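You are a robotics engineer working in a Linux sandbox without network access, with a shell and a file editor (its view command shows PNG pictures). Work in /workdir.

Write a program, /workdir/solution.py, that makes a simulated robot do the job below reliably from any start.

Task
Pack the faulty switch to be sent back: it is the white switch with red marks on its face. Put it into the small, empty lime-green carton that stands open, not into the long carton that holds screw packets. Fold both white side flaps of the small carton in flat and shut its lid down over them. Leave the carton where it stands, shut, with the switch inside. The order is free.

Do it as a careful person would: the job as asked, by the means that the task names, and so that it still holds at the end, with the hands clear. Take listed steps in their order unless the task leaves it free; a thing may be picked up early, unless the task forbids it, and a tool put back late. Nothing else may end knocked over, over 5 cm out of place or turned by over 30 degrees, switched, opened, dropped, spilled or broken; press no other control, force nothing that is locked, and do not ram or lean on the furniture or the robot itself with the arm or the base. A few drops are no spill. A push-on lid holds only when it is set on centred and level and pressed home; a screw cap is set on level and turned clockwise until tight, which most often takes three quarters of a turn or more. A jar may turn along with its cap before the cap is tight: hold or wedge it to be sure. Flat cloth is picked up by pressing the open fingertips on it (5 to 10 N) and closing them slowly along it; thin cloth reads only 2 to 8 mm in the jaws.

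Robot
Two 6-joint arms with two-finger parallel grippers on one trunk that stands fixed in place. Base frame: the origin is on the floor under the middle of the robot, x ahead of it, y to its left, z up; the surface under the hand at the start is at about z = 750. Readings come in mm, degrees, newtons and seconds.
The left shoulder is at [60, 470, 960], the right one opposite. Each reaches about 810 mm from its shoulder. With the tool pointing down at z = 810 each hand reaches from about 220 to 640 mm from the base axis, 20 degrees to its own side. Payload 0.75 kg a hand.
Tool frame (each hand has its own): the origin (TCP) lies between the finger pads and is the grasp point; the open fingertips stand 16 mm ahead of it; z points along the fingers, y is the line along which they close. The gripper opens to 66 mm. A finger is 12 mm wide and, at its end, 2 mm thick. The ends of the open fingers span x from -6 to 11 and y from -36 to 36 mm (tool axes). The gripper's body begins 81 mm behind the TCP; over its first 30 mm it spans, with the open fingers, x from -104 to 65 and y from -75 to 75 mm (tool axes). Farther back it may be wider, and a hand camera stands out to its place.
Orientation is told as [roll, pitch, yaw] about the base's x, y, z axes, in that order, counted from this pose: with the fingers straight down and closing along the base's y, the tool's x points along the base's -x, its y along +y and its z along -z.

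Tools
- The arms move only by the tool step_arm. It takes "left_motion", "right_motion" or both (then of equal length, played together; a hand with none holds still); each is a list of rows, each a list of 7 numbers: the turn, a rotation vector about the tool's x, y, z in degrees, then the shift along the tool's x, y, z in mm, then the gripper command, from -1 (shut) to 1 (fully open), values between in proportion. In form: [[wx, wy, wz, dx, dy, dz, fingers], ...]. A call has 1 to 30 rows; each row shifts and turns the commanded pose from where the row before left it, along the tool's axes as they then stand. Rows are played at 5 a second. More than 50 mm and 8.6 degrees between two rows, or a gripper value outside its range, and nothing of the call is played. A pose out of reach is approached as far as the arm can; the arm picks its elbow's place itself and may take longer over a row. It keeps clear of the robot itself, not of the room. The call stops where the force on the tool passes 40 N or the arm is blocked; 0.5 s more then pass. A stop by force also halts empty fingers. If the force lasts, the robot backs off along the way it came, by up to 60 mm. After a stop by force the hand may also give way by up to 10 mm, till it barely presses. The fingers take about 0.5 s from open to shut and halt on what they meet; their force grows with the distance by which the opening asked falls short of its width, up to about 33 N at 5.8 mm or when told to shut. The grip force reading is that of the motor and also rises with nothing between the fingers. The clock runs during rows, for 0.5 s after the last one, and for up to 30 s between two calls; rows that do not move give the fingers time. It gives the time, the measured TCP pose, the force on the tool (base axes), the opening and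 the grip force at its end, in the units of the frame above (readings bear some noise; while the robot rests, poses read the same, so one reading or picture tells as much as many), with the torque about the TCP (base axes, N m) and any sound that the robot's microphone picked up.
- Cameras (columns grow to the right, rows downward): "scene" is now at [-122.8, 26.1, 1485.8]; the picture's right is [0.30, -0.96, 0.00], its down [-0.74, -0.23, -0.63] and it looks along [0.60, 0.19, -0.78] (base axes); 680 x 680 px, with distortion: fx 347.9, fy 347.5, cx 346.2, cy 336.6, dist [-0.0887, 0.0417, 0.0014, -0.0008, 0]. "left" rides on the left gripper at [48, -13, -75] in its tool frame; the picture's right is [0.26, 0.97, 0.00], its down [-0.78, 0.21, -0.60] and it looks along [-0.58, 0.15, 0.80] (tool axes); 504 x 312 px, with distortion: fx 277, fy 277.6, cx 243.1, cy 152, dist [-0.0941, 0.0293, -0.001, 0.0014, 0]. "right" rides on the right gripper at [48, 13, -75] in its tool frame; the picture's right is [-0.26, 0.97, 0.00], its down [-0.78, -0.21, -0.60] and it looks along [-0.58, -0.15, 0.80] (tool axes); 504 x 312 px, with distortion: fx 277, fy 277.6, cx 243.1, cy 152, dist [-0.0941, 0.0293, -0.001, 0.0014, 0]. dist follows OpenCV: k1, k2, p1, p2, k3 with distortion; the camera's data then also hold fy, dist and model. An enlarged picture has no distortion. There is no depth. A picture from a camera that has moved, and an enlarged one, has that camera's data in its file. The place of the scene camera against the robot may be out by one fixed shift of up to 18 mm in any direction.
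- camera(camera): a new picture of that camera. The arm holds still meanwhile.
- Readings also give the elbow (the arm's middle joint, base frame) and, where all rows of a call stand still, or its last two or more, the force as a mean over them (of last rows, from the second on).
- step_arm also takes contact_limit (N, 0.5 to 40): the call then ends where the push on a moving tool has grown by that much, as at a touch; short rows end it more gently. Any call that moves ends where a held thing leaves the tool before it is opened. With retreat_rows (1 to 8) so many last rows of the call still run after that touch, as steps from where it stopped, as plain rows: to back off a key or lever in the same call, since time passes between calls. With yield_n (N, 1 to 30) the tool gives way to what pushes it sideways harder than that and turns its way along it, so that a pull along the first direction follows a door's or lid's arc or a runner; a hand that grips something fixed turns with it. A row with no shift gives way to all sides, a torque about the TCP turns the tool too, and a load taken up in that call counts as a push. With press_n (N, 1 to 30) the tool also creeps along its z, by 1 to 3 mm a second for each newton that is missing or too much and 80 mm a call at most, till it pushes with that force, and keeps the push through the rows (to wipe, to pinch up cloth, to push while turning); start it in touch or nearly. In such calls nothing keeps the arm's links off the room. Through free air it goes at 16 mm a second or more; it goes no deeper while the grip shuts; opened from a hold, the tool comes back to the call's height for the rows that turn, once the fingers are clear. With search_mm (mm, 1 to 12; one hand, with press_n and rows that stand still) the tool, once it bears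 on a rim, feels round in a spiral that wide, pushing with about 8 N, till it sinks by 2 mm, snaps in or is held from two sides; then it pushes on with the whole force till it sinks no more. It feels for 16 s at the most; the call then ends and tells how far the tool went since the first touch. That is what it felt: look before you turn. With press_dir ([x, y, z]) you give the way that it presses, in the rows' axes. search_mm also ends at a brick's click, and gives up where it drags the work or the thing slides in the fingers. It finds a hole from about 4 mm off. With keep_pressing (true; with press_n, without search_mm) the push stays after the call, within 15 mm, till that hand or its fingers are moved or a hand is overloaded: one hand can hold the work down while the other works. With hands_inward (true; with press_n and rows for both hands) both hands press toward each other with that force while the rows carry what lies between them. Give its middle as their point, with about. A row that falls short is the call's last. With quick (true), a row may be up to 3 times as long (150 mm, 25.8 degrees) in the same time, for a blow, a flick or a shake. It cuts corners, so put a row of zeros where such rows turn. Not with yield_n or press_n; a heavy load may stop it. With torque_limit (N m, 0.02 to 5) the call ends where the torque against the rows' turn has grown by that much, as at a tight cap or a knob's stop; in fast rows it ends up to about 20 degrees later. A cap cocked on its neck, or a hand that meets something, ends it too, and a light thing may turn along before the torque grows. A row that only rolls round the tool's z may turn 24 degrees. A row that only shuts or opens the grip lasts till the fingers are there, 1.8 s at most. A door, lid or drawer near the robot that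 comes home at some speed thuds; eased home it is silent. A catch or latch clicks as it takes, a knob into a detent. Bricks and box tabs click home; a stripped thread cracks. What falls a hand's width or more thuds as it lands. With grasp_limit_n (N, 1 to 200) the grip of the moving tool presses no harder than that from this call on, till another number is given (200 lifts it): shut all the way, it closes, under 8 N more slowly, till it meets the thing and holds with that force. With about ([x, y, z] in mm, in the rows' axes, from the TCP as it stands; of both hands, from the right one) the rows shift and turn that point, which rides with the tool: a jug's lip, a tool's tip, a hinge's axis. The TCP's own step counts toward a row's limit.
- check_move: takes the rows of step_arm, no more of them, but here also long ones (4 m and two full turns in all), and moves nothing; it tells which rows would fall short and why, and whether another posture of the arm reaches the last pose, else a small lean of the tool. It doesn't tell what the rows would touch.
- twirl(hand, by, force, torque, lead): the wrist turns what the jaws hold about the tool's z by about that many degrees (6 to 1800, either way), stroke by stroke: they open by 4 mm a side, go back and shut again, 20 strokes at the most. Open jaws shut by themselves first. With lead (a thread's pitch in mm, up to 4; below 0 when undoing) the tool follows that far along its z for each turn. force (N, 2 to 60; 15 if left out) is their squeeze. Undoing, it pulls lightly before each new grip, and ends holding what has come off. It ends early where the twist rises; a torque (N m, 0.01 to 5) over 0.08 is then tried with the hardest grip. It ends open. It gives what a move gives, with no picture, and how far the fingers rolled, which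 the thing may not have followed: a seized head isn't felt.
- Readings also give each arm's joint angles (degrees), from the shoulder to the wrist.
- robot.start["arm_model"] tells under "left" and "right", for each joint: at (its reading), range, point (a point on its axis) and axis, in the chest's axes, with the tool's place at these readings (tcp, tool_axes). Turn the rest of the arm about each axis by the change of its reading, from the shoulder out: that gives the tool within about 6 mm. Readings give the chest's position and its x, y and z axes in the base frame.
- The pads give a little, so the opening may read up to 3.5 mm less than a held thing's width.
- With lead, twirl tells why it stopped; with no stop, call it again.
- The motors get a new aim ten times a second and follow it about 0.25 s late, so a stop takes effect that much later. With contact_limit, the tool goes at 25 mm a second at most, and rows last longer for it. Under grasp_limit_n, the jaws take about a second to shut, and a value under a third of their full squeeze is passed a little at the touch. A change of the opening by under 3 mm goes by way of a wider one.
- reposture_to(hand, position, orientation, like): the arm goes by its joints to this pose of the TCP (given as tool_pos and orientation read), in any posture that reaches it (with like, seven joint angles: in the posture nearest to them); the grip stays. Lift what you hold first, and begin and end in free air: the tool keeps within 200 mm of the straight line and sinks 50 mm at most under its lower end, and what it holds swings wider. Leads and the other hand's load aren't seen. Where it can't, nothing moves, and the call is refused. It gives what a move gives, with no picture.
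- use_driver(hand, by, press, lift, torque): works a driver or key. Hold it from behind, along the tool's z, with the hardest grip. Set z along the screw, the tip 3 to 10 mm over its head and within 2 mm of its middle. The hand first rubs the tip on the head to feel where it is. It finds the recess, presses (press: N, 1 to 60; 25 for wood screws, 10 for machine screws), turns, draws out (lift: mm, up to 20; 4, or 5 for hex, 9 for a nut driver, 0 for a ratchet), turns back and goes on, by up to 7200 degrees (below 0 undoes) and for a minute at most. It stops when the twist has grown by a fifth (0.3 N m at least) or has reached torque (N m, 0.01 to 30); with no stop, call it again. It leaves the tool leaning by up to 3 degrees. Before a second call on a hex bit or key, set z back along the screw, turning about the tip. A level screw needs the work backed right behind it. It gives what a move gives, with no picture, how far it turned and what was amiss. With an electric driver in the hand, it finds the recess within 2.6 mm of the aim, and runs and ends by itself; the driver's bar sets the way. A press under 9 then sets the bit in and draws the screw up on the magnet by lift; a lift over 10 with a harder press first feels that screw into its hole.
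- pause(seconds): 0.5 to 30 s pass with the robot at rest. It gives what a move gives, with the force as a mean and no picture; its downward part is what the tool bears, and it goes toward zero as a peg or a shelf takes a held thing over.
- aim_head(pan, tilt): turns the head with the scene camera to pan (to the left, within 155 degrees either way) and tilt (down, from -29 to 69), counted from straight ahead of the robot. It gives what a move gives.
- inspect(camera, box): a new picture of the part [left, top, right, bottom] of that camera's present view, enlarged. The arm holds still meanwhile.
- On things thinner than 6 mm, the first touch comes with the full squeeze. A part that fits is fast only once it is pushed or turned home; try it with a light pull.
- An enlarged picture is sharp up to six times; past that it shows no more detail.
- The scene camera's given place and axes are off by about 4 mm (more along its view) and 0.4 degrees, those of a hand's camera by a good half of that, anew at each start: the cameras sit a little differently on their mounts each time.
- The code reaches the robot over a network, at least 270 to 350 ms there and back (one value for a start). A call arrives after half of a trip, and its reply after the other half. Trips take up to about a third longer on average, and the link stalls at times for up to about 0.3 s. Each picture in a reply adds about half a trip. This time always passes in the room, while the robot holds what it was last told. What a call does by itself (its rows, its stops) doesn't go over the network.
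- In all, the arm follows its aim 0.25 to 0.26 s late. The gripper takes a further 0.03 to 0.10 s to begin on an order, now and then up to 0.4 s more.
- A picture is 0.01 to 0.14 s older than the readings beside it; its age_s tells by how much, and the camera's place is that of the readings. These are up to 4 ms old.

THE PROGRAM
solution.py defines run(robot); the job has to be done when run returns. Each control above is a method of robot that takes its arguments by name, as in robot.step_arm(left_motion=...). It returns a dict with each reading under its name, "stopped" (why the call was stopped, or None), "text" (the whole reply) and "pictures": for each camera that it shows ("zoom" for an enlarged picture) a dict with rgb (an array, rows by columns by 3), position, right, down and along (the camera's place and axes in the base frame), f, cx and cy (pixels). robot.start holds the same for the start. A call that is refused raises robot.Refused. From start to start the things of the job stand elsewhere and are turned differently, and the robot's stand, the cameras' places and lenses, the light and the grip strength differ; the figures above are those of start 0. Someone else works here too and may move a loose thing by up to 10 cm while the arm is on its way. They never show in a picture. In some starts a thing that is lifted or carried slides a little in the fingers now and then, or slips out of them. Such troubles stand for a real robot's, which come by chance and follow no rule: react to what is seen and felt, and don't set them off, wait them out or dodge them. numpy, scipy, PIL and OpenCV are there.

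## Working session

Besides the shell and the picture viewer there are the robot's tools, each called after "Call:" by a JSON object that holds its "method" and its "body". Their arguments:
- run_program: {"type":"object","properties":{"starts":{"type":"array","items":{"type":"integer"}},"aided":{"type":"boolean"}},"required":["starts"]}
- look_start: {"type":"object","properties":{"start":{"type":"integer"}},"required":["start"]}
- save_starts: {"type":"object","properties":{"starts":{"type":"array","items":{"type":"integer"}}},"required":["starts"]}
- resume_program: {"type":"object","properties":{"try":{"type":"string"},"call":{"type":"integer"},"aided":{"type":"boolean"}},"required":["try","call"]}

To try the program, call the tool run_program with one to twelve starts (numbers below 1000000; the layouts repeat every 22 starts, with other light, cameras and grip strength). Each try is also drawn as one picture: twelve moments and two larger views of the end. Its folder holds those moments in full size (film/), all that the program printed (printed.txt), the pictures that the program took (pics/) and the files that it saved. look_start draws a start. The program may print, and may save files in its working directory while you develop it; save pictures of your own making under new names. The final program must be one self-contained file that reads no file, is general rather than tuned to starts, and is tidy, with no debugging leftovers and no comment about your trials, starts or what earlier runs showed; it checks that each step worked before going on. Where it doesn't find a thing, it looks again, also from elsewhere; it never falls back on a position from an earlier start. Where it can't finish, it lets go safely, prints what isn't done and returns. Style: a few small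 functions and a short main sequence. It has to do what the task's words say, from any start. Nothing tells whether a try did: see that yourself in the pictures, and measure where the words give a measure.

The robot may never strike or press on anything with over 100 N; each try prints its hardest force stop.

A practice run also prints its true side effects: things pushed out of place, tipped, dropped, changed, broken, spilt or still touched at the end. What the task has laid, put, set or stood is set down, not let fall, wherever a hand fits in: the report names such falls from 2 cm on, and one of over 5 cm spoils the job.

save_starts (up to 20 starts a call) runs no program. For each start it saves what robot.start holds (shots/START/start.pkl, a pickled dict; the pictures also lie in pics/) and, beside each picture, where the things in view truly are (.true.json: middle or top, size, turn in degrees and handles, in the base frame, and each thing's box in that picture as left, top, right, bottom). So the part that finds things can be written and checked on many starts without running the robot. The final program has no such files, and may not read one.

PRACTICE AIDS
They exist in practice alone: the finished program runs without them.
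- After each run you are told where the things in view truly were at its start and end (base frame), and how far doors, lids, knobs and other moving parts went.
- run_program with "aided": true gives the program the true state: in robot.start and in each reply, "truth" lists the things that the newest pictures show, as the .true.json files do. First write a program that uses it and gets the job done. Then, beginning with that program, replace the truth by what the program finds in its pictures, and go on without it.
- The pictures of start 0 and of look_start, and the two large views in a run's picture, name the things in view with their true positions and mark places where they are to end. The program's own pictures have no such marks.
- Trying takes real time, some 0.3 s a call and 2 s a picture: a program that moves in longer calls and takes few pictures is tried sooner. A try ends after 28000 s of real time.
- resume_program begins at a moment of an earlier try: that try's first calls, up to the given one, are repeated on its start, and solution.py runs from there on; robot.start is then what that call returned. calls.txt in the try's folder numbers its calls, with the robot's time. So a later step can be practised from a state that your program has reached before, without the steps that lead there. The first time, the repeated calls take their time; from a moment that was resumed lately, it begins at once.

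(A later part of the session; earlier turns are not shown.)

```bash
cd /workdir && cat src/b_see.py
```

```text
# ---------------------------------------------------------------- seeing

class View:
    """An undistorted picture and its camera."""

    def __init__(self, picture):
        self.lens = np.array([[picture["f"], 0, picture["cx"]],
                              [0, picture.get("fy", picture["f"]), picture["cy"]], [0, 0, 1]])
        rgb = cv2.undistort(np.asarray(picture["rgb"]), self.lens, np.array(picture.get("dist", [0.0] * 5)))
        self.rgb = cv2.GaussianBlur(rgb.astype(np.float32), (0, 0), 0.7)
        self.position = np.array(picture["position"], float)
        self.axes = np.array([picture["right"], picture["down"], picture["along"]], float).T
        self.hidden = np.zeros(rgb.shape[:2], np.uint8)
        self.pale = self.rgb.min(2)
        self.lime = self.rgb[..., 1] - self.rgb[..., [0, 2]].max(2)

    def project(self, points):
        seen = (points - self.position) @ self.axes @ self.lens.T
        return seen[..., :2] / np.maximum(seen[..., 2:], 1.0)

    def rays(self, pixels):
        return np.c_[pixels, np.ones(len(pixels))] @ np.linalg.inv(self.lens).T @ self.axes.T

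    def shows(self, pixels):
        return sample(1 - self.hidden, pixels, order=0, mode="constant") > 0

    def colours(self):
        """How much each pixel looks like white card and like lime print, from 0 to 1."""
        top = self.rgb.max(2) + 8
        bright = np.clip((self.pale / np.percentile(self.pale, 99) - 0.3) / 0.25, 0, 1)
        plain = np.clip((self.pale / top - 0.62) / 0.12, 0, 1)
        return np.dstack([bright * plain, np.clip((self.lime / top - 0.1) / 0.12, 0, 1)])

    def from_above(self, low, high, height, scale=1.0):
        """The level plane at this height as a map, its columns along x and its rows along y."""
        x, y = np.meshgrid(np.arange(low[0], high[0], 1 / scale), np.arange(low[1], high[1], 1 / scale))
        pixels = self.project(np.dstack([x, y, np.full_like(x, height)])).astype(np.float32)
        return cv2.remap(self.rgb, pixels[..., 0], pixels[..., 1], cv2.INTER_LINEAR)


def sample(image, pixels, order=1, mode="nearest"):
    return map_coordinates(image, [pixels[..., 1], pixels[..., 0]], order=order, mode=mode)


def trace(view, panels, pixels):
    """Colour and depth of the carton's nearest panel at these pixels."""
    rays = view.rays(pixels)
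    corners = panels - view.position
    rims = np.cross(corners, np.roll(corners, -1, 1))
    colour, depth = np.full(len(rays), OTHER), np.full(len(rays), np.inf)
    for corner, rim, outer in zip(corners[:, 0], rims, OUTER_COLOURS):
        normal = rim.sum(0)
        facing = normal @ corner
        distance = facing / (rays @ normal + 1e-9)
        hit = (rays @ rim.T * facing > 0).all(1) & (distance < depth)
        colour[hit], depth[hit] = outer if facing < 0 else WHITE, distance[hit]
    return colour, depth


def match_carton(view, guesses, span, cell):
    """Slide each guess's outline over the picture by up to span pixels; the best come first."""
    colours = view.colours()
    colours[..., 0] -= 0.35
    colours[view.hidden > 0] = 0
    small = cv2.resize(colours, None, fx=1 / cell, fy=1 / cell, interpolation=cv2.INTER_AREA)
    slide, margin = int(span / cell), 80
    small = np.pad(small, ((margin, margin), (margin, margin), (0, 0)))
    found = []
    for guess in guesses:
        panels = guess.panels()
        cells = view.project(panels).reshape(-1, 2) / cell
        left, top = np.maximum(cells.min(0) - 3, slide - margin).astype(int)
        right, bottom = np.minimum(cells.max(0) + 4, np.array(small.shape[1::-1]) - margin - slide).astype(int)
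        if right <= left or bottom <= top:
            continue
        grid = np.dstack(np.meshgrid(np.arange(left, right), np.arange(top, bottom)))
        colour = trace(view, panels, (grid.reshape(-1, 2) + 0.5) * cell - 0.5)[0].reshape(grid.shape[:2])
        white, green = colour == WHITE, colour == GREEN
        around = cv2.dilate(white.astype(np.uint8), np.ones((5, 5))) > 0
        pattern = np.dstack([white * 1.0 - (around & ~white), green * 1.5 - white])
        window = small[top + margin - slide:bottom + margin + slide, left + margin - slide:right + margin + slide]
        scores = cv2.matchTemplate(window, pattern.astype(np.float32), cv2.TM_CCORR)
        _, score, _, best = cv2.minMaxLoc(scores / np.sqrt((pattern ** 2).sum()))
        middle = guess.origin + 65 * UP
        ray = view.rays([view.project(middle) + (np.array(best) - slide) * cell])[0]
        origin = view.position + ray * (middle[2] - view.position[2]) / ray[2] - 65 * UP
        found.append((score, replace(guess, origin=origin)))
    return [carton for _, carton in sorted(found, key=lambda item: -item[0])]


def edge_on(view, panel):
    normal, sight = np.cross(panel[1] - panel[0], panel[3] - panel[0]), panel[0] - view.position
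    return abs(normal @ sight) < 0.12 * np.linalg.norm(normal) * np.linalg.norm(sight)


def edge_points(panels, spots):
    panel, corner, share = spots
    return panels[panel, corner] * (1 - share[:, None]) + panels[panel, (corner + 1) % 4] * share[:, None]


def find_edges(view, carton, reach):
    """Spots on the carton's visible outlines, their normals, and the edges found along these.

    Also tells which edges are strong, and which have to show because the colour changes there.
    """
    panels = carton.panels()
    telling = [i for i in range(1, len(panels)) if not (i in FLAP_PANELS and edge_on(view, panels[i]))]
    spots = [g.ravel() for g in np.meshgrid(telling, np.arange(4), np.linspace(0.06, 0.94, 12))]
    points = edge_points(panels, spots)
    pixels = view.project(points)
    along = view.project(edge_points(panels, spots[:2] + [spots[2] + 0.05])) - pixels
    length = np.linalg.norm(along, axis=1) + 1e-9
    normal = along[:, ::-1] * [-1, 1] / length[:, None]
    (before, near), (after, far) = (trace(view, panels, pixels + step * normal) for step in (-2, 2))
    in_front = trace(view, panels, pixels)[1] > (points - view.position) @ view.axes[:, 2] - 1
    white = (before == WHITE) | (after == WHITE)
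    gap = np.maximum(near, far) > np.minimum(near, far) + 15
    keep = (((before != after) | (white & gap)) & in_front & view.shows(pixels)
            & (length > 0.3 * np.median(length)))
    colour = np.where(white, WHITE, GREEN)
    rising = (1 * (after == colour) - (before == colour))[keep, None]
    pixels, normal = pixels[keep], normal[keep]
    steps = np.arange(-reach - 1, reach + 1.1, 0.5)
    line = pixels[:, None] + steps[:, None] * normal[:, None]
    profile = np.where(white[keep, None], sample(view.pale, line), sample(view.lime, line))
    rise = (profile[:, 4:] - profile[:, :-4]) * view.shows(line[:, 2:-2])
    contrast = np.where(rising, rising * rise, abs(rise))
    best = (contrast * np.exp(-0.5 * (steps[2:-2] / reach) ** 2)).argmax(1)
    rows = np.arange(len(best))
    return [s[keep] for s in spots], normal, line[rows, best + 2], contrast[rows, best] > 8, rising[:, 0] != 0


def fit_carton(view, guess, reaches, slack):
    """Fit the carton's outlines to the picture; gives the support for the fit, and the carton.

    slack tells how far height, tilt and hinge angles may differ from the guess. Support is the
    count of outline spots seen in place, less a price for each one missing.
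    """
    height, tilt, angle = slack
    spread = np.array([300, 300, height, tilt, tilt, 100, angle, angle, angle])

    def varied(change):
        return Carton(guess.origin + change[:3], rotation(change[3:6]) @ guess.axes,
                      tuple(guess.angles + change[6:]))

    def misfit(change):
        return ((view.project(edge_points(varied(change).panels(), spots)) - found) * normal).sum(1) * strong

    def cost(change):
        miss = misfit(change)
        return np.r_[miss / (1 + (miss / (0.7 + reach / 5)) ** 2) ** 0.4, change / spread]

    change = np.zeros(9)
    for reach in reaches:
        spots, normal, found, strong, due = find_edges(view, varied(change), reach)
        if strong.sum() < 20:
            return -np.inf, guess
        change = least_squares(cost, change, max_nfev=8).x
    return np.where(strong & (abs(misfit(change)) < 1.3), 1, -0.5 - due).sum(), varied(change)


def best_fit(view, guesses, reaches, slack):
    """The best supported fit, in doubt with the first guess's angles; None if none is borne out."""
    def merit(fit):
        return fit[0] - min(15, abs(np.subtract(fit[1].angles, guesses[0].angles)).max())

    fits = [fit_carton(view, guess, reaches, slack) for guess in guesses]
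    support, carton = max(fits, key=merit, default=(0, None))
    note("fit", view, support, carton, [f[0] for f in fits])
    return carton if support > 12 else None


def locate_carton(view, shapes, slack):
    """The carton close to where these guesses have it, in a picture that shows it large."""
    guesses = list(shapes)
    for shape in shapes:
        guesses += match_carton(view, [shape.turned(yaw) for yaw in range(-12, 13, 4)], 60, 4)[:2]
    return best_fit(view, guesses, (14, 9, 5, 3), slack)


SWITCH_HEIGHT = 17.0
MARK = 22.6 + 7.5j
MARKS = np.array([MARK, MARK.conjugate(), -MARK, -MARK.conjugate()])
FACE = np.array([complex(x, y) for x, y in product(np.linspace(-27, 27, 28), np.linspace(-11, 11, 12))])


@dataclass(frozen=True)
class Switch:
    """The middle of its underside and the direction of its length."""
    foot: np.ndarray
    yaw: float


def at(image, places):
    """Values of a map at places written as complex numbers."""
    return sample(image, np.stack([places.real, places.imag], -1))


def find_marked_plate(view, low, high, sized=False):
    """The white plate with a red cross in each corner, if it lies face up between these corners.

    With sized, its height comes from how large it looks instead of from the table's.
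    """
    rgb = view.from_above(low, high, TABLE + SWITCH_HEIGHT) / np.percentile(view.pale, 99.8)
    rgb = cv2.GaussianBlur(rgb, (0, 0), 1.8)
    red, pale = rgb[..., 0] - rgb[..., 1:].max(2), rgb.min(2)
    peaks = (red == cv2.dilate(red, np.ones((9, 9)))) & (red - cv2.blur(red, (15, 15)) > 0.02) & (pale > 0.2)
    spots = np.argwhere(peaks) @ [1j, 1]
    first, second = np.nonzero(np.triu(abs(abs(spots[:, None] - spots) / abs(2 * MARK) - 1) < 0.13))
    if not len(first):
        return None
    middles = np.tile((spots[first] + spots[second]) / 2, 2)
    turns = np.concatenate([(spots[first] - spots[second]) / (2 * mark) for mark in MARKS[:2]])
    faces = middles[:, None] + turns[:, None] * FACE
    pattern = np.exp(-0.5 * (abs(FACE[:, None] - MARKS) / 3) ** 2).sum(1)
    likeness = standardised(at(red, faces)) @ standardised(pattern)
    likeness[np.percentile(at(pale, faces), 25, axis=1) < 0.3] = 0
    best = likeness.argmax()
    if likeness[best] < 0.78:
        return None
    marks = middles[best] + turns[best] * MARKS
    patch = np.array([complex(*p) for p in product(range(-5, 6), repeat=2) if np.hypot(*p) < 5.5])
    for _ in range(3):
        redness = at(red, marks[:, None] + patch)
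        weight = np.maximum(redness - np.median(redness, 1)[:, None], 1e-9)
        marks = marks + weight @ patch / weight.sum(1)
    turn = np.vdot(MARKS, marks) / np.vdot(MARKS, MARKS)
    top = np.array([low[0] + marks.mean().real, low[1] + marks.mean().imag, TABLE + SWITCH_HEIGHT])
    top = view.position + (top - view.position) / abs(turn) if sized else top
    return Switch(top - SWITCH_HEIGHT * UP, np.degrees(np.angle(turn)))


def standardised(values):
    values = values - values.mean(-1, keepdims=True)
    return values / (np.linalg.norm(values, axis=-1, keepdims=True) + 1e-9)


class Head:
    """The scene camera and its latest sight of the carton, which also tells the camera's height."""

    def __init__(self, robot):
        self.robot = robot
        self.error = np.zeros(3)
        self.carton = None
        robot.aim_head(pan=0, tilt=55)
        self.wide = self.look()

    def corrected(self, picture):
        view = View(picture)
        view.position -= self.error
        return view

    def look(self):
        self.wide = self.corrected(self.robot.camera(camera="scene")["pictures"]["scene"])
        return self.wide

    def zoom(self, point, half):
        size = np.array(self.wide.hidden.shape[::-1])
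        middle = np.clip(self.wide.project(point), half, size - half)
        box = [int(v) for v in (*(middle - half), *(middle + half))]
        return self.corrected(self.robot.inspect(camera="scene", box=box)["pictures"]["zoom"])

    def search_carton(self, shapes):
        """Look for a carton of one of these shapes all over the work area."""
        view, matches = self.look(), []
        for shape in shapes:
            guesses = [Carton(np.array([x, y, TABLE]), rotation(yaw * UP), shape.angles)
                       for x, y, yaw in product((280, 420), range(-420, 421, 120), range(0, 360, 10))]
            matches += match_carton(view, guesses, 36, 3)[:6]
        return best_fit(view, matches, (6, 4, 2), (12, 0.3, 1))

    def find_carton(self, part=None):
        """Find the carton where it last stood, or else anywhere; part is a panel that may have turned."""
        first = self.carton is None
        shapes = [Carton(np.zeros(3), np.eye(3)) if first else self.carton]
        if part is not None:
            shapes += [self.carton.opened(part, angle) for angle in (0, 25, 60, 100, 160)]
        for attempt in range(3):
            near = self.search_carton(shapes) if first or attempt else self.carton
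            if near:
                view = self.zoom(near.origin + 80 * UP, 90)
                guesses = [replace(near, angles=shape.angles) for shape in shapes]
                seen = locate_carton(view, guesses, (15 if first else 0.3, 0.1, 5))
                if seen:
                    error = (seen.origin[2] - TABLE) * UP
                    self.error += error * first
                    self.carton = Carton(seen.origin - error, rotation(bearing(seen.axes[:, 0]) * UP), seen.angles)
                    return self.carton
        raise Trouble("the small carton was not found")

    def find_switch(self):
        """Go over the work area in enlarged pictures, beginning beside the carton."""
        for y in sorted(range(-450, 451, 300), key=lambda y: abs(y + 150 - self.carton.origin[1])):
            view = self.zoom(np.array([370, y, TABLE]), 100)
            switch = find_marked_plate(view, (WORK_X[0], y - 200), (WORK_X[1], y + 200))
            if switch:
                return switch
        return None
```

```bash
cd /workdir && cat src/c_arm.py src/d_plan.py
```

```text
# ---------------------------------------------------------------- moving

DOWN = np.diag([-1.0, 1.0, -1.0])
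TIP_AHEAD_OF_TCP, TIP_AHEAD_OF_WRIST = 16.0, 216.0
FULL_OPENING = 66.0
WRIST_REACH, LINK_LENGTH, FOREARM_RADIUS = 592.0, 303.0, 38.0
SAFE_Z = TABLE + 220
JOINT_LAG = np.array([[-0.3, 0.2], [-1.8, 0.7], [0, 0], [-0.8, 0.4], [-0.2, 0.2], [-0.2, 0.3], [-0.3, 0.3]])


def hand_axes(pose):
    return rotation([pose[4], -pose[3], 0]) @ rotation(pose[5] * UP) @ DOWN


def moved(pose, shift):
    return pose + np.r_[shift, 0, 0, 0]


def drawn_back(pose, rise):
    """The pose after backing off along the fingers until their tips are that much higher."""
    fingers = hand_axes(pose)[:, 2]
    return moved(pose, fingers * rise / fingers[2])


def hovering(pose, rise):
    """The pose drawn back, and a little aside so that the hand camera sees where the tips will be."""
    return moved(drawn_back(pose, rise), 0.25 * np.clip(rise - 15, 0, 80) * hand_axes(pose)[:, 0])


class Arm:
    """One arm, commanded in the frame of the pictures and with its joints' friction made up for."""

    def __init__(self, robot, side):
        self.robot, self.side = robot, side
        self.model = robot.start["arm_model"][side]
        self.chest = np.array(robot.start["chest position"])
        self.shoulder = self.chest + self.model["point"][1]
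        self.reading = robot.start
        self.order = self.read()
        self.opening = self.gap
        self.lag = JOINT_LAG.copy()
        self.shift, self.twist, self.sighted = np.zeros(3), np.eye(3), False

    @property
    def gap(self):
        return self.reading[self.side + "_finger_gap"]

    @property
    def joints(self):
        return np.array(self.reading[self.side + "_joint angles"])

    @property
    def holds(self):
        return self.opening == 0 and 10 < self.gap < 33

    def azimuth(self, point):
        return bearing(point[:3] - self.shoulder)

    def distance(self, point):
        return np.linalg.norm((point[:3] - self.shoulder)[:2])

    def read(self):
        """TCP and tool axes as the motors tell them."""
        turn = Rotation.from_euler("xyz", self.reading[self.side + "_orientation"], degrees=True)
        return np.array(self.reading[self.side + "_tool_pos"], float), turn.as_matrix() @ DOWN

    def twist_at(self, point):
        swing = rotation(self.azimuth(point) * UP)
        return swing @ self.twist @ swing.T

    def as_read(self, pose):
        """What the motors tell when the hand truly has this pose."""
        axes = self.twist_at(pose).T @ hand_axes(pose)
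        return pose[:3] - self.shift - TIP_AHEAD_OF_TCP * axes[:, 2], axes

    def pose(self):
        tcp, axes = self.read()
        tip = tcp + TIP_AHEAD_OF_TCP * axes[:, 2] + self.shift
        axes = self.twist_at(tip) @ axes
        lean = np.degrees(np.arccos(min(-axes[2, 2], 1))) * heading(bearing(axes[:, 2]))
        yaw = bearing(-rotation([-lean[1], lean[0], 0]) @ axes[:, 0])
        return np.r_[tip, lean[:2], self.yaw_near(tip, yaw)]

    def yaw_near(self, point, yaw):
        return self.azimuth(point) + wrap(yaw - self.azimuth(point))

    def wrist(self, pose):
        tcp, axes = self.as_read(pose)
        return tcp - (TIP_AHEAD_OF_WRIST - TIP_AHEAD_OF_TCP) * axes[:, 2]

    def reaches(self, pose):
        return 190 < np.linalg.norm(self.wrist(pose) - self.shoulder) < WRIST_REACH

    def forearm(self, pose):
        """Points along the forearm, whose elbow stands up, for a pose in reach."""
        span = self.wrist(pose) - self.shoulder
        upward = UP - span * span[2] / (span @ span)
        elbow = span / 2 + upward * np.sqrt((LINK_LENGTH ** 2 - span @ span / 4) / (upward @ upward))
        return self.shoulder + self.shift + np.linspace(span, elbow, 8)

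    def stretched(self, pose):
        """The pose with as much more outward lean as the arm needs to get there."""
        outward = np.r_[0, 0, 0, heading(self.azimuth(pose))[:2], 0]
        return next((pose + lean * outward for lean in range(60) if self.reaches(pose + lean * outward)), pose)

    def jacobian(self, joints):
        """Shift and turn of the tool for a degree of each joint."""
        turn, origin, lines = np.eye(3), self.chest, []
        for axis, point, change in zip(self.model["axis"], self.model["point"], joints - self.model["at"]):
            lines.append((turn @ axis, turn @ point + origin))
            turn = turn @ rotation(np.multiply(axis, change))
            origin = lines[-1][1] - turn @ point
        tcp = turn @ self.model["tcp"] + origin
        return np.array([np.r_[np.radians(np.cross(axis, tcp - point)), axis] for axis, point in lines]).T

    def joint_change(self, joints, start, end):
        return np.linalg.pinv(self.jacobian(joints)) @ np.r_[end[0] - start[0], turn_between(start[1], end[1])]

    def send(self, rows):
        try:
            self.reading = self.robot.step_arm(**{self.side + "_motion": rows})
        except self.robot.Refused as refusal:
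            raise Trouble(f"a move of the {self.side} arm was refused: {refusal}") from refusal
        if self.reading["stopped"]:
            note("play", self, None)
            self.order = self.read()
            raise Trouble(f"the {self.side} arm was {self.reading['stopped']}")

    def led(self, joints, aim, lead):
        """The aim with each joint that much farther on."""
        extra = self.jacobian(joints) @ lead
        return aim[0] + extra[:3], rotation(extra[3:]) @ aim[1]

    def play(self, poses, touching=False):
        """Go through these poses, each joint led by what it lags in the way that it goes."""
        joints, last = self.joints, self.read()
        lead, rows = self.joint_change(joints, last, self.order), []
        for pose in poses:
            aim = self.as_read(self.stretched(pose))
            change = np.clip(self.joint_change(joints, last, aim), -15, 15)
            joints, last = joints + change, aim
            lead = np.clip(lead + 6 * change, *self.lag.T)
            rows += self.rows_to(*self.led(joints, aim, lead))
        for first in range(0, len(rows), 30):
            self.send(rows[first:first + 30])
            note("play", self, poses[-1])
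        held_back = self.miss(poses[-1]) > (40 if touching else 20)
        if held_back or "out of reach" in self.reading["text"]:
            note("short", self.reading["text"][-400:])
            self.order = self.led(self.joints, self.read(), lead)
        elif not touching:
            behind = self.joint_change(self.joints, self.read(), self.order)
            self.lag += 0.6 * (self.lag == lead[:, None]) * (behind - lead)[:, None]
            self.lag = np.sort(np.clip(self.lag, JOINT_LAG - 1, JOINT_LAG + 1))
        if held_back:
            raise Trouble(f"the {self.side} arm was held back")

    def rows_to(self, tcp, axes):
        start, facing = self.order
        turn = facing.T @ turn_between(facing, axes)
        count = int(max(np.linalg.norm(tcp - start) / 48, np.linalg.norm(turn) / 8.4)) + 1
        self.order = tcp, axes
        fingers = np.clip(2 * self.opening / FULL_OPENING - 1, -1, 1)
        return [np.r_[turn / count, (facing @ rotation(turn * i / count)).T @ (tcp - start) / count, fingers].tolist()
                for i in range(count)]

    def miss(self, pose):
        return np.linalg.norm(self.pose()[:3] - pose[:3])

    def move(self, *waypoints, step=30.0, rows=24, within=None, touching=False):
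        """Go through the waypoints, a call every so many rows, and settle within that many mm."""
        path = [self.pose()]
        for pose in waypoints:
            change = pose - path[-1]
            count = int(max(np.linalg.norm(change[:3]) / step, np.linalg.norm(change[3:]) / 7)) + 1
            path += list(np.linspace(path[-1], pose, count + 1)[1:])
        for first in range(1, len(path), rows):
            self.play(path[first:first + rows], touching)
        for _ in range(3):
            if within and self.miss(path[-1]) > within:
                self.play([path[-1]] * 2)

    def press(self, pose):
        """Step down to the pose and somewhat beyond; tells whether the hand came to bear on something."""
        for height in np.arange(7.5, -18, -2.5):
            before = self.pose()[2]
            self.play([moved(pose, height * UP)], touching=True)
            if self.pose()[2] > max(pose[2] + height + 4.5, before - 1):
                self.play([self.pose()], touching=True)
                return True
        return False

    def rise(self):
        """Back off along the fingers to a height from which the hand clears everything."""
        pose = self.pose()
        if pose[2] < SAFE_Z - 20:
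            self.move(drawn_back(pose, SAFE_Z - pose[2]), step=20)

    def travel(self, pose, within=None):
        """Go to a pose over everything, coming down along the fingers."""
        self.rise()
        self.move(drawn_back(pose, max(SAFE_Z - pose[2], 0)), pose, within=within)

    def park(self):
        pose = np.r_[self.shoulder[:2] + [290, 0], SAFE_Z + 90, 0, 0, 0]
        if self.miss(pose) > 25:
            self.travel(pose)

    def grip(self, opening):
        self.opening = opening
        self.send(self.rows_to(*self.order) * 4)
        note("grip", self, None)

    def look(self):
        """The hand camera's view, with what the fingers cover marked as hidden."""
        view = View(self.robot.camera(camera=self.side)["pictures"][self.side])
        pose = self.pose()
        twist = self.twist_at(pose)
        view.position = pose[:3] + twist @ (view.position + self.shift - pose[:3])
        view.axes = twist @ view.axes
        outline = [(x, self.gap / 2 + y, z) for xs, ys, z in (((-5, 11), (-2, 4), 2), ((-29, 29), (0, 28), -62))
                   for x, y in product(xs, ys)]
        for side in (-1, 1):
            pixels = view.project(pose[:3] + np.multiply(outline, [1, side, 1]) @ hand_axes(pose).T)
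            cv2.fillConvexPoly(view.hidden, cv2.convexHull(pixels.astype(np.int32)), 1)
        return view

    def sight(self, carton):
        """Learn from the hand camera's view of the carton how far off the motors' readings are."""
        self.opening = FULL_OPENING
        for back, height, aside in ((150, 260, 0), (190, 300, 12), (190, 300, -12)):
            out = np.clip(self.distance(carton.origin) - back, 200, 510) * heading(self.azimuth(carton.origin) + aside)
            tip = np.r_[self.shoulder[:2] + out[:2], TABLE + height]
            self.travel(np.r_[tip, 0, 0, bearing(carton.origin - tip)])
            seen = locate_carton(self.look(), [carton], (15, 2, 1.5))
            if seen:
                break
        else:
            raise Trouble(f"the {self.side} hand's camera does not see the carton")
        tip = self.pose()[:3]
        shift, turn = carton.world(seen.local(tip)) - tip, turn_between(seen.axes, carton.axes)
        note("sight", self.side, self.shift, shift, turn)
        gain, limit = (0.5, 18) if self.sighted else (1, 50)
        self.sighted = max(np.linalg.norm(shift), 3.5 * np.linalg.norm(turn)) < limit
        if not self.sighted:
            raise Trouble("the carton has been moved")
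        self.shift = self.shift + gain * shift
        self.twist = rotation(gain * turn @ rotation(self.azimuth(tip) * UP)) @ self.twist


# ---------------------------------------------------------------- choosing poses

GRASP_OPENING, RELEASE_OPENING = 46.0, 38.0
RELAY_COST = 50.0


@dataclass(frozen=True)
class Route:
    """The poses in which an arm takes the switch and lets it go."""
    cost: float = np.inf
    arm: Arm = None
    grasp: np.ndarray = None
    release: np.ndarray = None


@cache
def swept_boxes(opening):
    """Corners of boxes round the way that hand and switch come down, in tool axes from the tips."""
    half = opening / 2
    parts = [(-11, 11, half + 11, 0), (-20, 17, half + 19, -26), (-28, 28, half + 27, -46),
             (-25, 25, 76, -91), (20, 66, 26, -86), (-113, -20, 24, -114), (-37, 37, 33, -114)]
    parts += [(rear + 20, front + 20, width, end - 55) for rear, front, width, end in parts] + [(-30, 30, 14, 5)]
    boxes = np.array([[(rear, -width, -500), (front, width, end)] for rear, front, width, end in parts])
    return boxes[:, 0], boxes[:, 1]


def clearance(arm, pose, opening, surface):
    """How near hand and forearm come to the carton's surface on their way down to this pose."""
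    points = ((surface - pose[:3]) @ hand_axes(pose))[:, None]
    hand = np.linalg.norm(points - np.clip(points, *swept_boxes(opening)), axis=2).min()
    forearm = np.linalg.norm(surface[:, None] - arm.forearm(pose), axis=2).min() - FOREARM_RADIUS
    return min(hand, forearm)


def workable(arm, options, opening, carton):
    """Those (cost, pose) options that are in reach and keep off the carton, the close ones at a price."""
    surface, kept = carton.surface(), []
    for cost, pose in options:
        roll = abs(pose[5] - arm.azimuth(pose))
        if roll < 155 and arm.reaches(pose) and (room := clearance(arm, pose, opening, surface)) > 8:
            kept.append((cost + 0.04 * roll + 2 * max(0, 26 - room), pose))
    return kept


def grasps(arm, switch, carton):
    """Ways to put the fingers either side of the switch, leaning along and across its length."""
    options = []
    for flip, along, across in product((0, 180), range(-35, 36, 5), range(-12, 13, 4)):
        yaw = arm.yaw_near(switch.foot, switch.yaw + flip)
        lean = along * heading(yaw) + across * heading(yaw + 90)
        pose = np.r_[switch.foot + (SWITCH_HEIGHT - 3) * UP, lean[:2], yaw]
        options.append((0.6 * abs(along) + 2 * abs(across), drawn_back(pose, 7 - SWITCH_HEIGHT)))
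    return workable(arm, options, GRASP_OPENING, carton)


def releases(arm, places, carton):
    """Ways to bring the fingertips down on these (cost, foot, yaw) places."""
    options = []
    for cost, foot, yaw in places:
        leans = [size * heading(arm.azimuth(foot) + way) for size in (10, 20, 30) for way in range(0, 360, 45)]
        options += [(cost + 0.2 * np.linalg.norm(lean), np.r_[foot + 3 * UP, lean[:2], arm.yaw_near(foot, yaw + flip)])
                    for lean in leans + [np.zeros(3)] for flip in (0, 180)]
    return workable(arm, options, RELEASE_OPENING, carton)


def lean_in_hand(pose):
    return pose[3:5] @ heading(pose[5])[:2], pose[3:5] @ heading(pose[5] + 90)[:2]


def cheapest(arm, taking, leaving):
    """The best pair of grasp and release; the switch should come down nearly level."""
    best = Route()
    if leaving:
        along, across = np.array([lean_in_hand(pose) for _, pose in leaving]).T
        costs = np.array([cost for cost, _ in leaving]) + np.where(abs(across) < 21, 0.6 * abs(across), np.inf)
        for cost, grasp in taking:
            pitch = abs(along - lean_in_hand(grasp)[0])
            totals = cost + costs + np.where(pitch < 25, 0.8 * pitch, np.inf)
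            i = totals.argmin()
            if totals[i] < best.cost:
                best = Route(totals[i], arm, grasp, moved(leaving[i][1], (0.4 * pitch[i] + 0.2 * abs(across[i])) * UP))
    return best


def places_in(carton):
    return [(0.05 * abs(x), carton.world([x, y, 2]), bearing(carton.axes[:, 0]) + yaw)
            for x, y, yaw in product(range(-50, 51, 25), (-20, 0, 15), range(0, 180, 18))]


def bare_spots(arms, view, carton):
    """Bare spots of the table that both arms reach, no nearer to its edge than the carton is."""
    spots, surface = [], carton.surface()
    nearest_x = carton.panels()[0, :, 0].min() + 35
    for x, y in product(np.arange(nearest_x, 460, 25), range(-175, 176, 25)):
        foot = np.array([x, y, TABLE])
        patch = view.from_above(foot - 45, foot + 45, TABLE, 0.25).reshape(-1, 3)
        far = max(arm.distance(foot) for arm in arms)
        room = np.linalg.norm((surface - foot)[:, :2], axis=1).min()
        if far < 650 and room > 60 and np.ptp(patch, axis=0).max() < 60:
            spots.append((max(0, far - 560) + max(0, 130 - room), foot))
    return [foot for _, foot in sorted(spots, key=lambda spot: spot[0])[:8]]


def choose_route(arms, switch, carton, view):
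    """The best way into the carton: with one hand, or else by a spot where the other takes over."""
    taking = {arm: grasps(arm, switch, carton) for arm in arms}
    leaving = {arm: releases(arm, places_in(carton), carton) for arm in arms}
    routes = [cheapest(arm, taking[arm], leaving[arm]) for arm in arms]
    for first, second in (arms, arms[::-1]):
        if min(route.cost for route in routes) > RELAY_COST and taking[first] and leaving[second]:
            places = []
            for foot, yaw in product(bare_spots(arms, view, carton), range(0, 180, 30)):
                onward = cheapest(second, grasps(second, Switch(foot, yaw), carton), leaving[second])
                places += [(RELAY_COST + onward.cost, foot, yaw)] if onward.arm else []
            routes.append(cheapest(first, taking[first], releases(first, places, carton)))
    note("routes", *[(round(r.cost, 1), r.arm.side, r.grasp.round(), r.release.round()) for r in routes if r.arm])
    route = min(routes, key=lambda route: route.cost)
    if not route.arm:
        raise Trouble("neither hand can bring the switch to the carton")
    return route


def fold_path(arm, carton, part):
    """Poses of the shut fingers that sweep a panel from open to flat.

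    While the panel leans out, the fingers' flank lifts its edge, sliding up it so that friction
    helps and the light carton stays put; past upright their tips push its face round.
    """
    hinge = HINGES[part]
    outward = carton.axes @ hinge.side
    middle = np.array([0, 0 if part == LID else 5, 0])
    start = max(carton.angles[part], 100)
    edge = hinge.point(start, hinge.length)
    yaw = arm.yaw_near(carton.world(edge), bearing(outward))
    flat_side_leads = abs(yaw - arm.azimuth(carton.world(edge))) < 125
    yaw = yaw if flat_side_leads else arm.yaw_near(carton.world(edge), yaw + 180)
    lean = -outward[:2] * (8 if flat_side_leads else 20)

    def flank_at(point, depth):
        pose = arm.stretched(np.r_[carton.world(middle + point - depth * UP), lean, yaw])
        return drawn_back(moved(pose, depth * UP), -depth)

    path = [flank_at(edge + 32 * hinge.side, 38)]
    for angle in np.linspace(start, 90, 6):
        depth = np.interp(angle, (90, start), (20, 32))
        path.append(flank_at(hinge.point(angle, hinge.length) + 9 * hinge.side, depth))
    for angle in range(80, 0, -10):
        tip = hinge.point(angle, hinge.length - 20, 8 * angle / 90)
        path.append(np.r_[carton.world(middle + tip), lean * angle / 90, yaw])
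    return path + [np.r_[carton.world(middle + hinge.point(0, hinge.length - 20)), 0, 0, yaw]]
```

```bash
cd /workdir && cat src/e_job.py src/z_debug.py; cat t6.py t7.py tab.py lg.sh
```

```text
# ---------------------------------------------------------------- the job

def spot_switch(arm, near, radius, sized=False):
    switch = find_marked_plate(arm.look(), near - radius, near + radius, sized)
    note("spot", switch)
    return switch


def survey(arm, point):
    """Look down at a point of the table from high up with the hand camera."""
    arm.opening = FULL_OPENING
    outward = heading(arm.azimuth(point))
    tip = np.r_[point[:2], SAFE_Z] - max(70, arm.distance(point) - 560) * outward
    arm.travel(np.r_[tip, 0, 0, bearing(outward)])
    return spot_switch(arm, point, 220)


def take_turn(arms, arm):
    """Get the other arm out of this one's way."""
    for other in arms:
        if other is not arm:
            other.park()
    return arm


def nearest(arms, *points):
    return take_turn(arms, min(arms, key=lambda arm: max(arm.distance(point) for point in points)))


def find_switch(head, arms):
    """Look with the scene camera, then with the hand cameras where the carton hides the table."""
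    switch, middle = head.find_switch(), head.carton.origin
    for point in [middle + 190 * heading(angle) for angle in (-45, 0, -90, 45, 90)] + [middle]:
        switch = switch or survey(nearest(arms, point), point)
    if not switch:
        raise Trouble("the switch with the red marks was not found")
    return switch


def line_up(arm, switch, grasp):
    """Hover closer and closer over the switch; gives the grasp as the hand camera corrects it."""
    arm.travel(moved(hovering(grasp, SAFE_Z - grasp[2]), 45 * hand_axes(grasp)[:, 0] * [1, 1, 0]))
    for look, height in enumerate((75, 40, 40, 40)):
        seen = spot_switch(arm, switch.foot, 130, sized=look > 0)
        change = seen and np.r_[seen.foot - switch.foot, 0, 0, wrap(seen.yaw - switch.yaw, 180)]
        if not seen or np.linalg.norm(change) > 30:
            raise Trouble("the switch is no longer where it was")
        switch, grasp = seen, grasp + change
        if look > 1 and np.linalg.norm(change) < 4:
            break
        arm.move(*[hovering(grasp, SAFE_Z - grasp[2])] * (look == 0), hovering(grasp, height), step=20, within=3)
    return grasp


def pick_up(arm, switch, grasp):
    """Grip the switch as low as the table allows; gives the grasp as it was made."""
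    arm.opening = GRASP_OPENING
    grasp = line_up(arm, switch, grasp)
    arm.move(hovering(grasp, 15), step=10, within=3)
    arm.move(grasp, step=6, touching=True)
    arm.press(moved(grasp, -8 * UP))
    arm.grip(0)
    if not arm.holds:
        arm.grip(GRASP_OPENING)
        raise Trouble("the fingers missed the switch")
    return grasp


def set_down(arm, pose):
    """Lower the held switch until it stands, let go and see where it is."""
    arm.travel(drawn_back(pose, 90), within=3)
    arm.move(drawn_back(pose, 15), step=12, within=5)
    if not arm.press(pose):
        raise Trouble("the switch met nothing to stand on")
    arm.grip(RELEASE_OPENING)
    arm.move(hovering(pose, 15), hovering(pose, 95), step=12)
    arm.grip(FULL_OPENING)
    return spot_switch(arm, pose[:3], 110)


def carry(head, arm, grasp, release):
    """Take the held switch to its place, minding whether the carton still stands as it did."""
    for _ in range(3):
        carton = head.carton
        try:
            arm.travel(drawn_back(release, SAFE_Z - release[2]))
            with suppress(Trouble):
                head.find_carton()
            if head.carton.apart(carton) < 10:
                return set_down(arm, release)
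        except Trouble:
            if not arm.holds:
                raise
        release = cheapest(arm, [(0, grasp)], releases(arm, places_in(head.carton), head.carton)).release
        if release is None:
            break
    set_down(arm, grasp)
    raise Trouble("the switch could not be carried to the carton")


def pack_switch(head, arms):
    carton = head.find_carton()
    for arm in arms:
        if not arm.sighted:
            arm.sight(carton)
            arm.park()
    switch = None
    for _ in range(4):
        switch = switch or find_switch(head, arms)
        if head.carton.contains(switch.foot):
            return
        route = choose_route(arms, switch, head.carton, head.wide)
        arm = take_turn(arms, route.arm)
        switch = carry(head, arm, pick_up(arm, switch, route.grasp), route.release)
        arm.park()
        head.find_carton()
    raise Trouble("the switch is still not in the carton")


def fold(head, arms, part):
    """Sweep a flap or the lid flat with the fingertips, and see that it stays so."""
    carton, hinge = head.find_carton(part), HINGES[part]
    arm = nearest(arms, *carton.world([hinge.point(angle, hinge.length) for angle in (140, 0)]))
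    arm.sight(carton)
    *path, flat = fold_path(arm, carton, part)
    arm.opening = 0
    arm.travel(drawn_back(path[0], 50), within=3)
    arm.move(path[0], step=12)
    arm.move(*path[1:], step=8, rows=5)
    arm.move(moved(flat, 10 * UP), step=6, touching=True)
    if not arm.press(flat):
        raise Trouble(f"the fingers missed {hinge.name}")
    head.carton = carton.opened(part, 0)
    arm.park()
    if head.find_carton(part).angles[part] > (3.5 if part == LID else 12):
        raise Trouble(f"{hinge.name} does not lie flat")


def clear_hands(arms):
    for arm in arms:
        for _ in range(2):
            with suppress(Trouble):
                arm.park()


def persist(step, tries, head, arms, *details):
    """Do a step, beginning it afresh when it goes wrong; tells whether it got done."""
    for _ in range(tries):
        try:
            step(head, arms, *details)
            return True
        except Trouble as trouble:
            print(f"Setback: {trouble}")
            note("trouble", trouble)
        finally:
            clear_hands(arms)
    return False


def run(robot):
    arms = [Arm(robot, side) for side in ("right", "left")]
    clear_hands(arms)
    head = Head(robot)
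    if not persist(pack_switch, 6, head, arms):
        print("Not done: the switch is not in the carton, and the carton is not shut.")
        return
    for part, hinge in enumerate(HINGES):
        if not persist(fold, 3, head, arms, part):
            print(f"Not done: {hinge.name} is not folded flat, and the carton is not shut.")
            return
    print("Done: the switch is in the carton, with the flaps folded in and the lid shut.")


np.set_printoptions(precision=1, suppress=True, linewidth=250)
_LOG = open("log.txt", "w")
_N = [0]


def _truth(r):
    if "truth" not in r:
        return ""
    g = {x["name"]: x for x in r["truth"]}
    c, s = g.get("small lime carton", {}), g.get("red-crossed returned switch", {})
    return (f'T {c.get("centre")} {c.get("yaw")} {c.get("tilt")} '
            f'{[g.get("small lime carton " + n, {}).get("now") for n in ("left flap", "right flap", "lid")]}'
            f' sw {s.get("centre")} {s.get("yaw")} {s.get("tilt")}').replace(".0", "").replace(",", "")


def note(kind, *a):
    import inspect
    if kind in ("play", "grip"):
        arm, pose = a
        r = arm.reading
        names = [f.function for f in inspect.stack()[2:7] if f.function not in ("move", "run", "_run", "<module>", "main")]
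        out = [arm.side[0], r["time"], "<".join(names[:2]), arm.pose().round().astype(int), "err", (arm.pose() - pose)[:3] if pose is not None else "",
               "Fz", r[arm.side + "_ft_force"][2], "gap", arm.gap, r["stopped"] or "", r.get("heard", ""), _truth(r)]
    elif kind == "fit":
        view, support, seen, all_ = a
        out = [support, np.round(all_), None]
        if seen is not None:
            im = np.ascontiguousarray(view.rgb.astype(np.uint8))
            im[view.hidden > 0, 2] = 90
            for q in view.project(seen.panels()):
                cv2.polylines(im, [np.round(q).astype(np.int32)], True, (255, 0, 0), 1)
            _N[0] += 1
            cv2.imwrite(f"fit{_N[0]:02d}.png", im[..., ::-1])
            out = [_N[0], support, seen.origin, round(bearing(seen.axes[:, 0]), 1), np.array(seen.angles), np.round(all_)]
    elif kind == "spot":
        out = [a[0].foot, round(a[0].yaw, 1)] if a[0] else [None]
    else:
        out = a
    print(kind, *out, file=_LOG, flush=True)
import pickle,json,time,sys
exec(''.join(open(f'src/{n}.py').read() for n in ('a_base','b_see','c_arm','d_plan')))
np.set_printoptions(precision=0,suppress=True,linewidth=200)
def note(k,*a):
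    for r in a: print('    ',*r)
class R: pass
for s in map(int,sys.argv[1:]):
    d=pickle.load(open(f'shots/{s}/start.pkl','rb')); g={x['name']:x for x in json.load(open(f'shots/{s}/pics/000_scene.true.json'))['things']}
    for cam in ('right','left'): g.update({x['name']:x for x in json.load(open(f'shots/{s}/pics/000_{cam}.true.json'))['things']})
    r=R(); r.start=d; arms=[Arm(r,k) for k in('right','left')]
    c=g['small lime carton']; sw=g['red-crossed returned switch']
    carton=Carton(np.r_[c['centre'][:2],750],rotation(c['yaw']*UP)); t=time.time()
    print(s,carton.origin[:2],c['yaw'],sw['centre'][:2],sw['yaw'])
    try: choose_route(arms,Switch(np.r_[sw['centre'][:2],750],sw['yaw']),carton,View(d['pictures']['scene']))
    except Trouble as e: print(e)
    print('     t',round(time.time()-t))
exec(open('t6.py').read().split("    try:")[0]+'''
    S=carton.surface(); arm=arms[0]; switch=Switch(np.r_[sw['centre'][:2],750],sw['yaw'])
    def why(pose,op):
        P=((S-pose[:3])@hand_axes(pose))[:,None]; D=np.linalg.norm(P-np.clip(P,*swept_boxes(op)),axis=2)
        i,j=np.unravel_index(D.argmin(),D.shape)
        return round(D.min()),j,carton.local(S[i]),round(np.linalg.norm(S[:,None]-arm.forearm(pose),axis=2).min()-38)
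    W=workable
    workable=lambda a,o,op,c:sorted([(-clearance(a,p,op,S),k,p) for k,p in o if a.reaches(p) and abs(p[5]-a.azimuth(p))<155],key=lambda x:(x[0],x[1]))
    for o in grasps(arm,switch,carton)[:3]: print('  g',o[2],why(o[2],46))
    for o in releases(arm,places_in(carton),carton)[:3]: print('  r',o[2],np.array(lean_in_hand(o[2])),why(o[2],38))
    workable=W
''')
import json,pickle,numpy as np
for s in range(40):
    t=json.load(open(f'shots/{s}/pics/000_scene.true.json'))['things']
    d=pickle.load(open(f'shots/{s}/start.pkl','rb'))
    g={x['name']:x for x in t}
    sw=g.get('red-crossed returned switch',{}); c=g.get('small lime carton',{})
    print(s,'sw',sw.get('centre'),sw.get('yaw'),sw.get('size'),'| box',c.get('centre'),c.get('yaw'),c.get('size'),'|',[g.get('small lime carton '+n,{}).get('now') for n in('left flap','right flap','lid')],g.get('small lime carton lid',{}).get('pivot'),'| cap',g.get('blue bottle cap',{}).get('centre'),d['head pan, tilt'],d['pictures']['scene']['position'],d['left_tool_pos'],d['right_tool_pos'],d['chest position'])
#!/bin/bash
# short view of logs
for d in "$@"; do echo "== $d"; grep -v "^play\|^grip" $d/log.txt | sed 's/\[[-0-9. inf]*\]$//' | cut -c1-170; grep "stopped" $d/log.txt | cut -c1-260; grep "^play" $d/log.txt | tail -1 | cut -c1-200; done
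```

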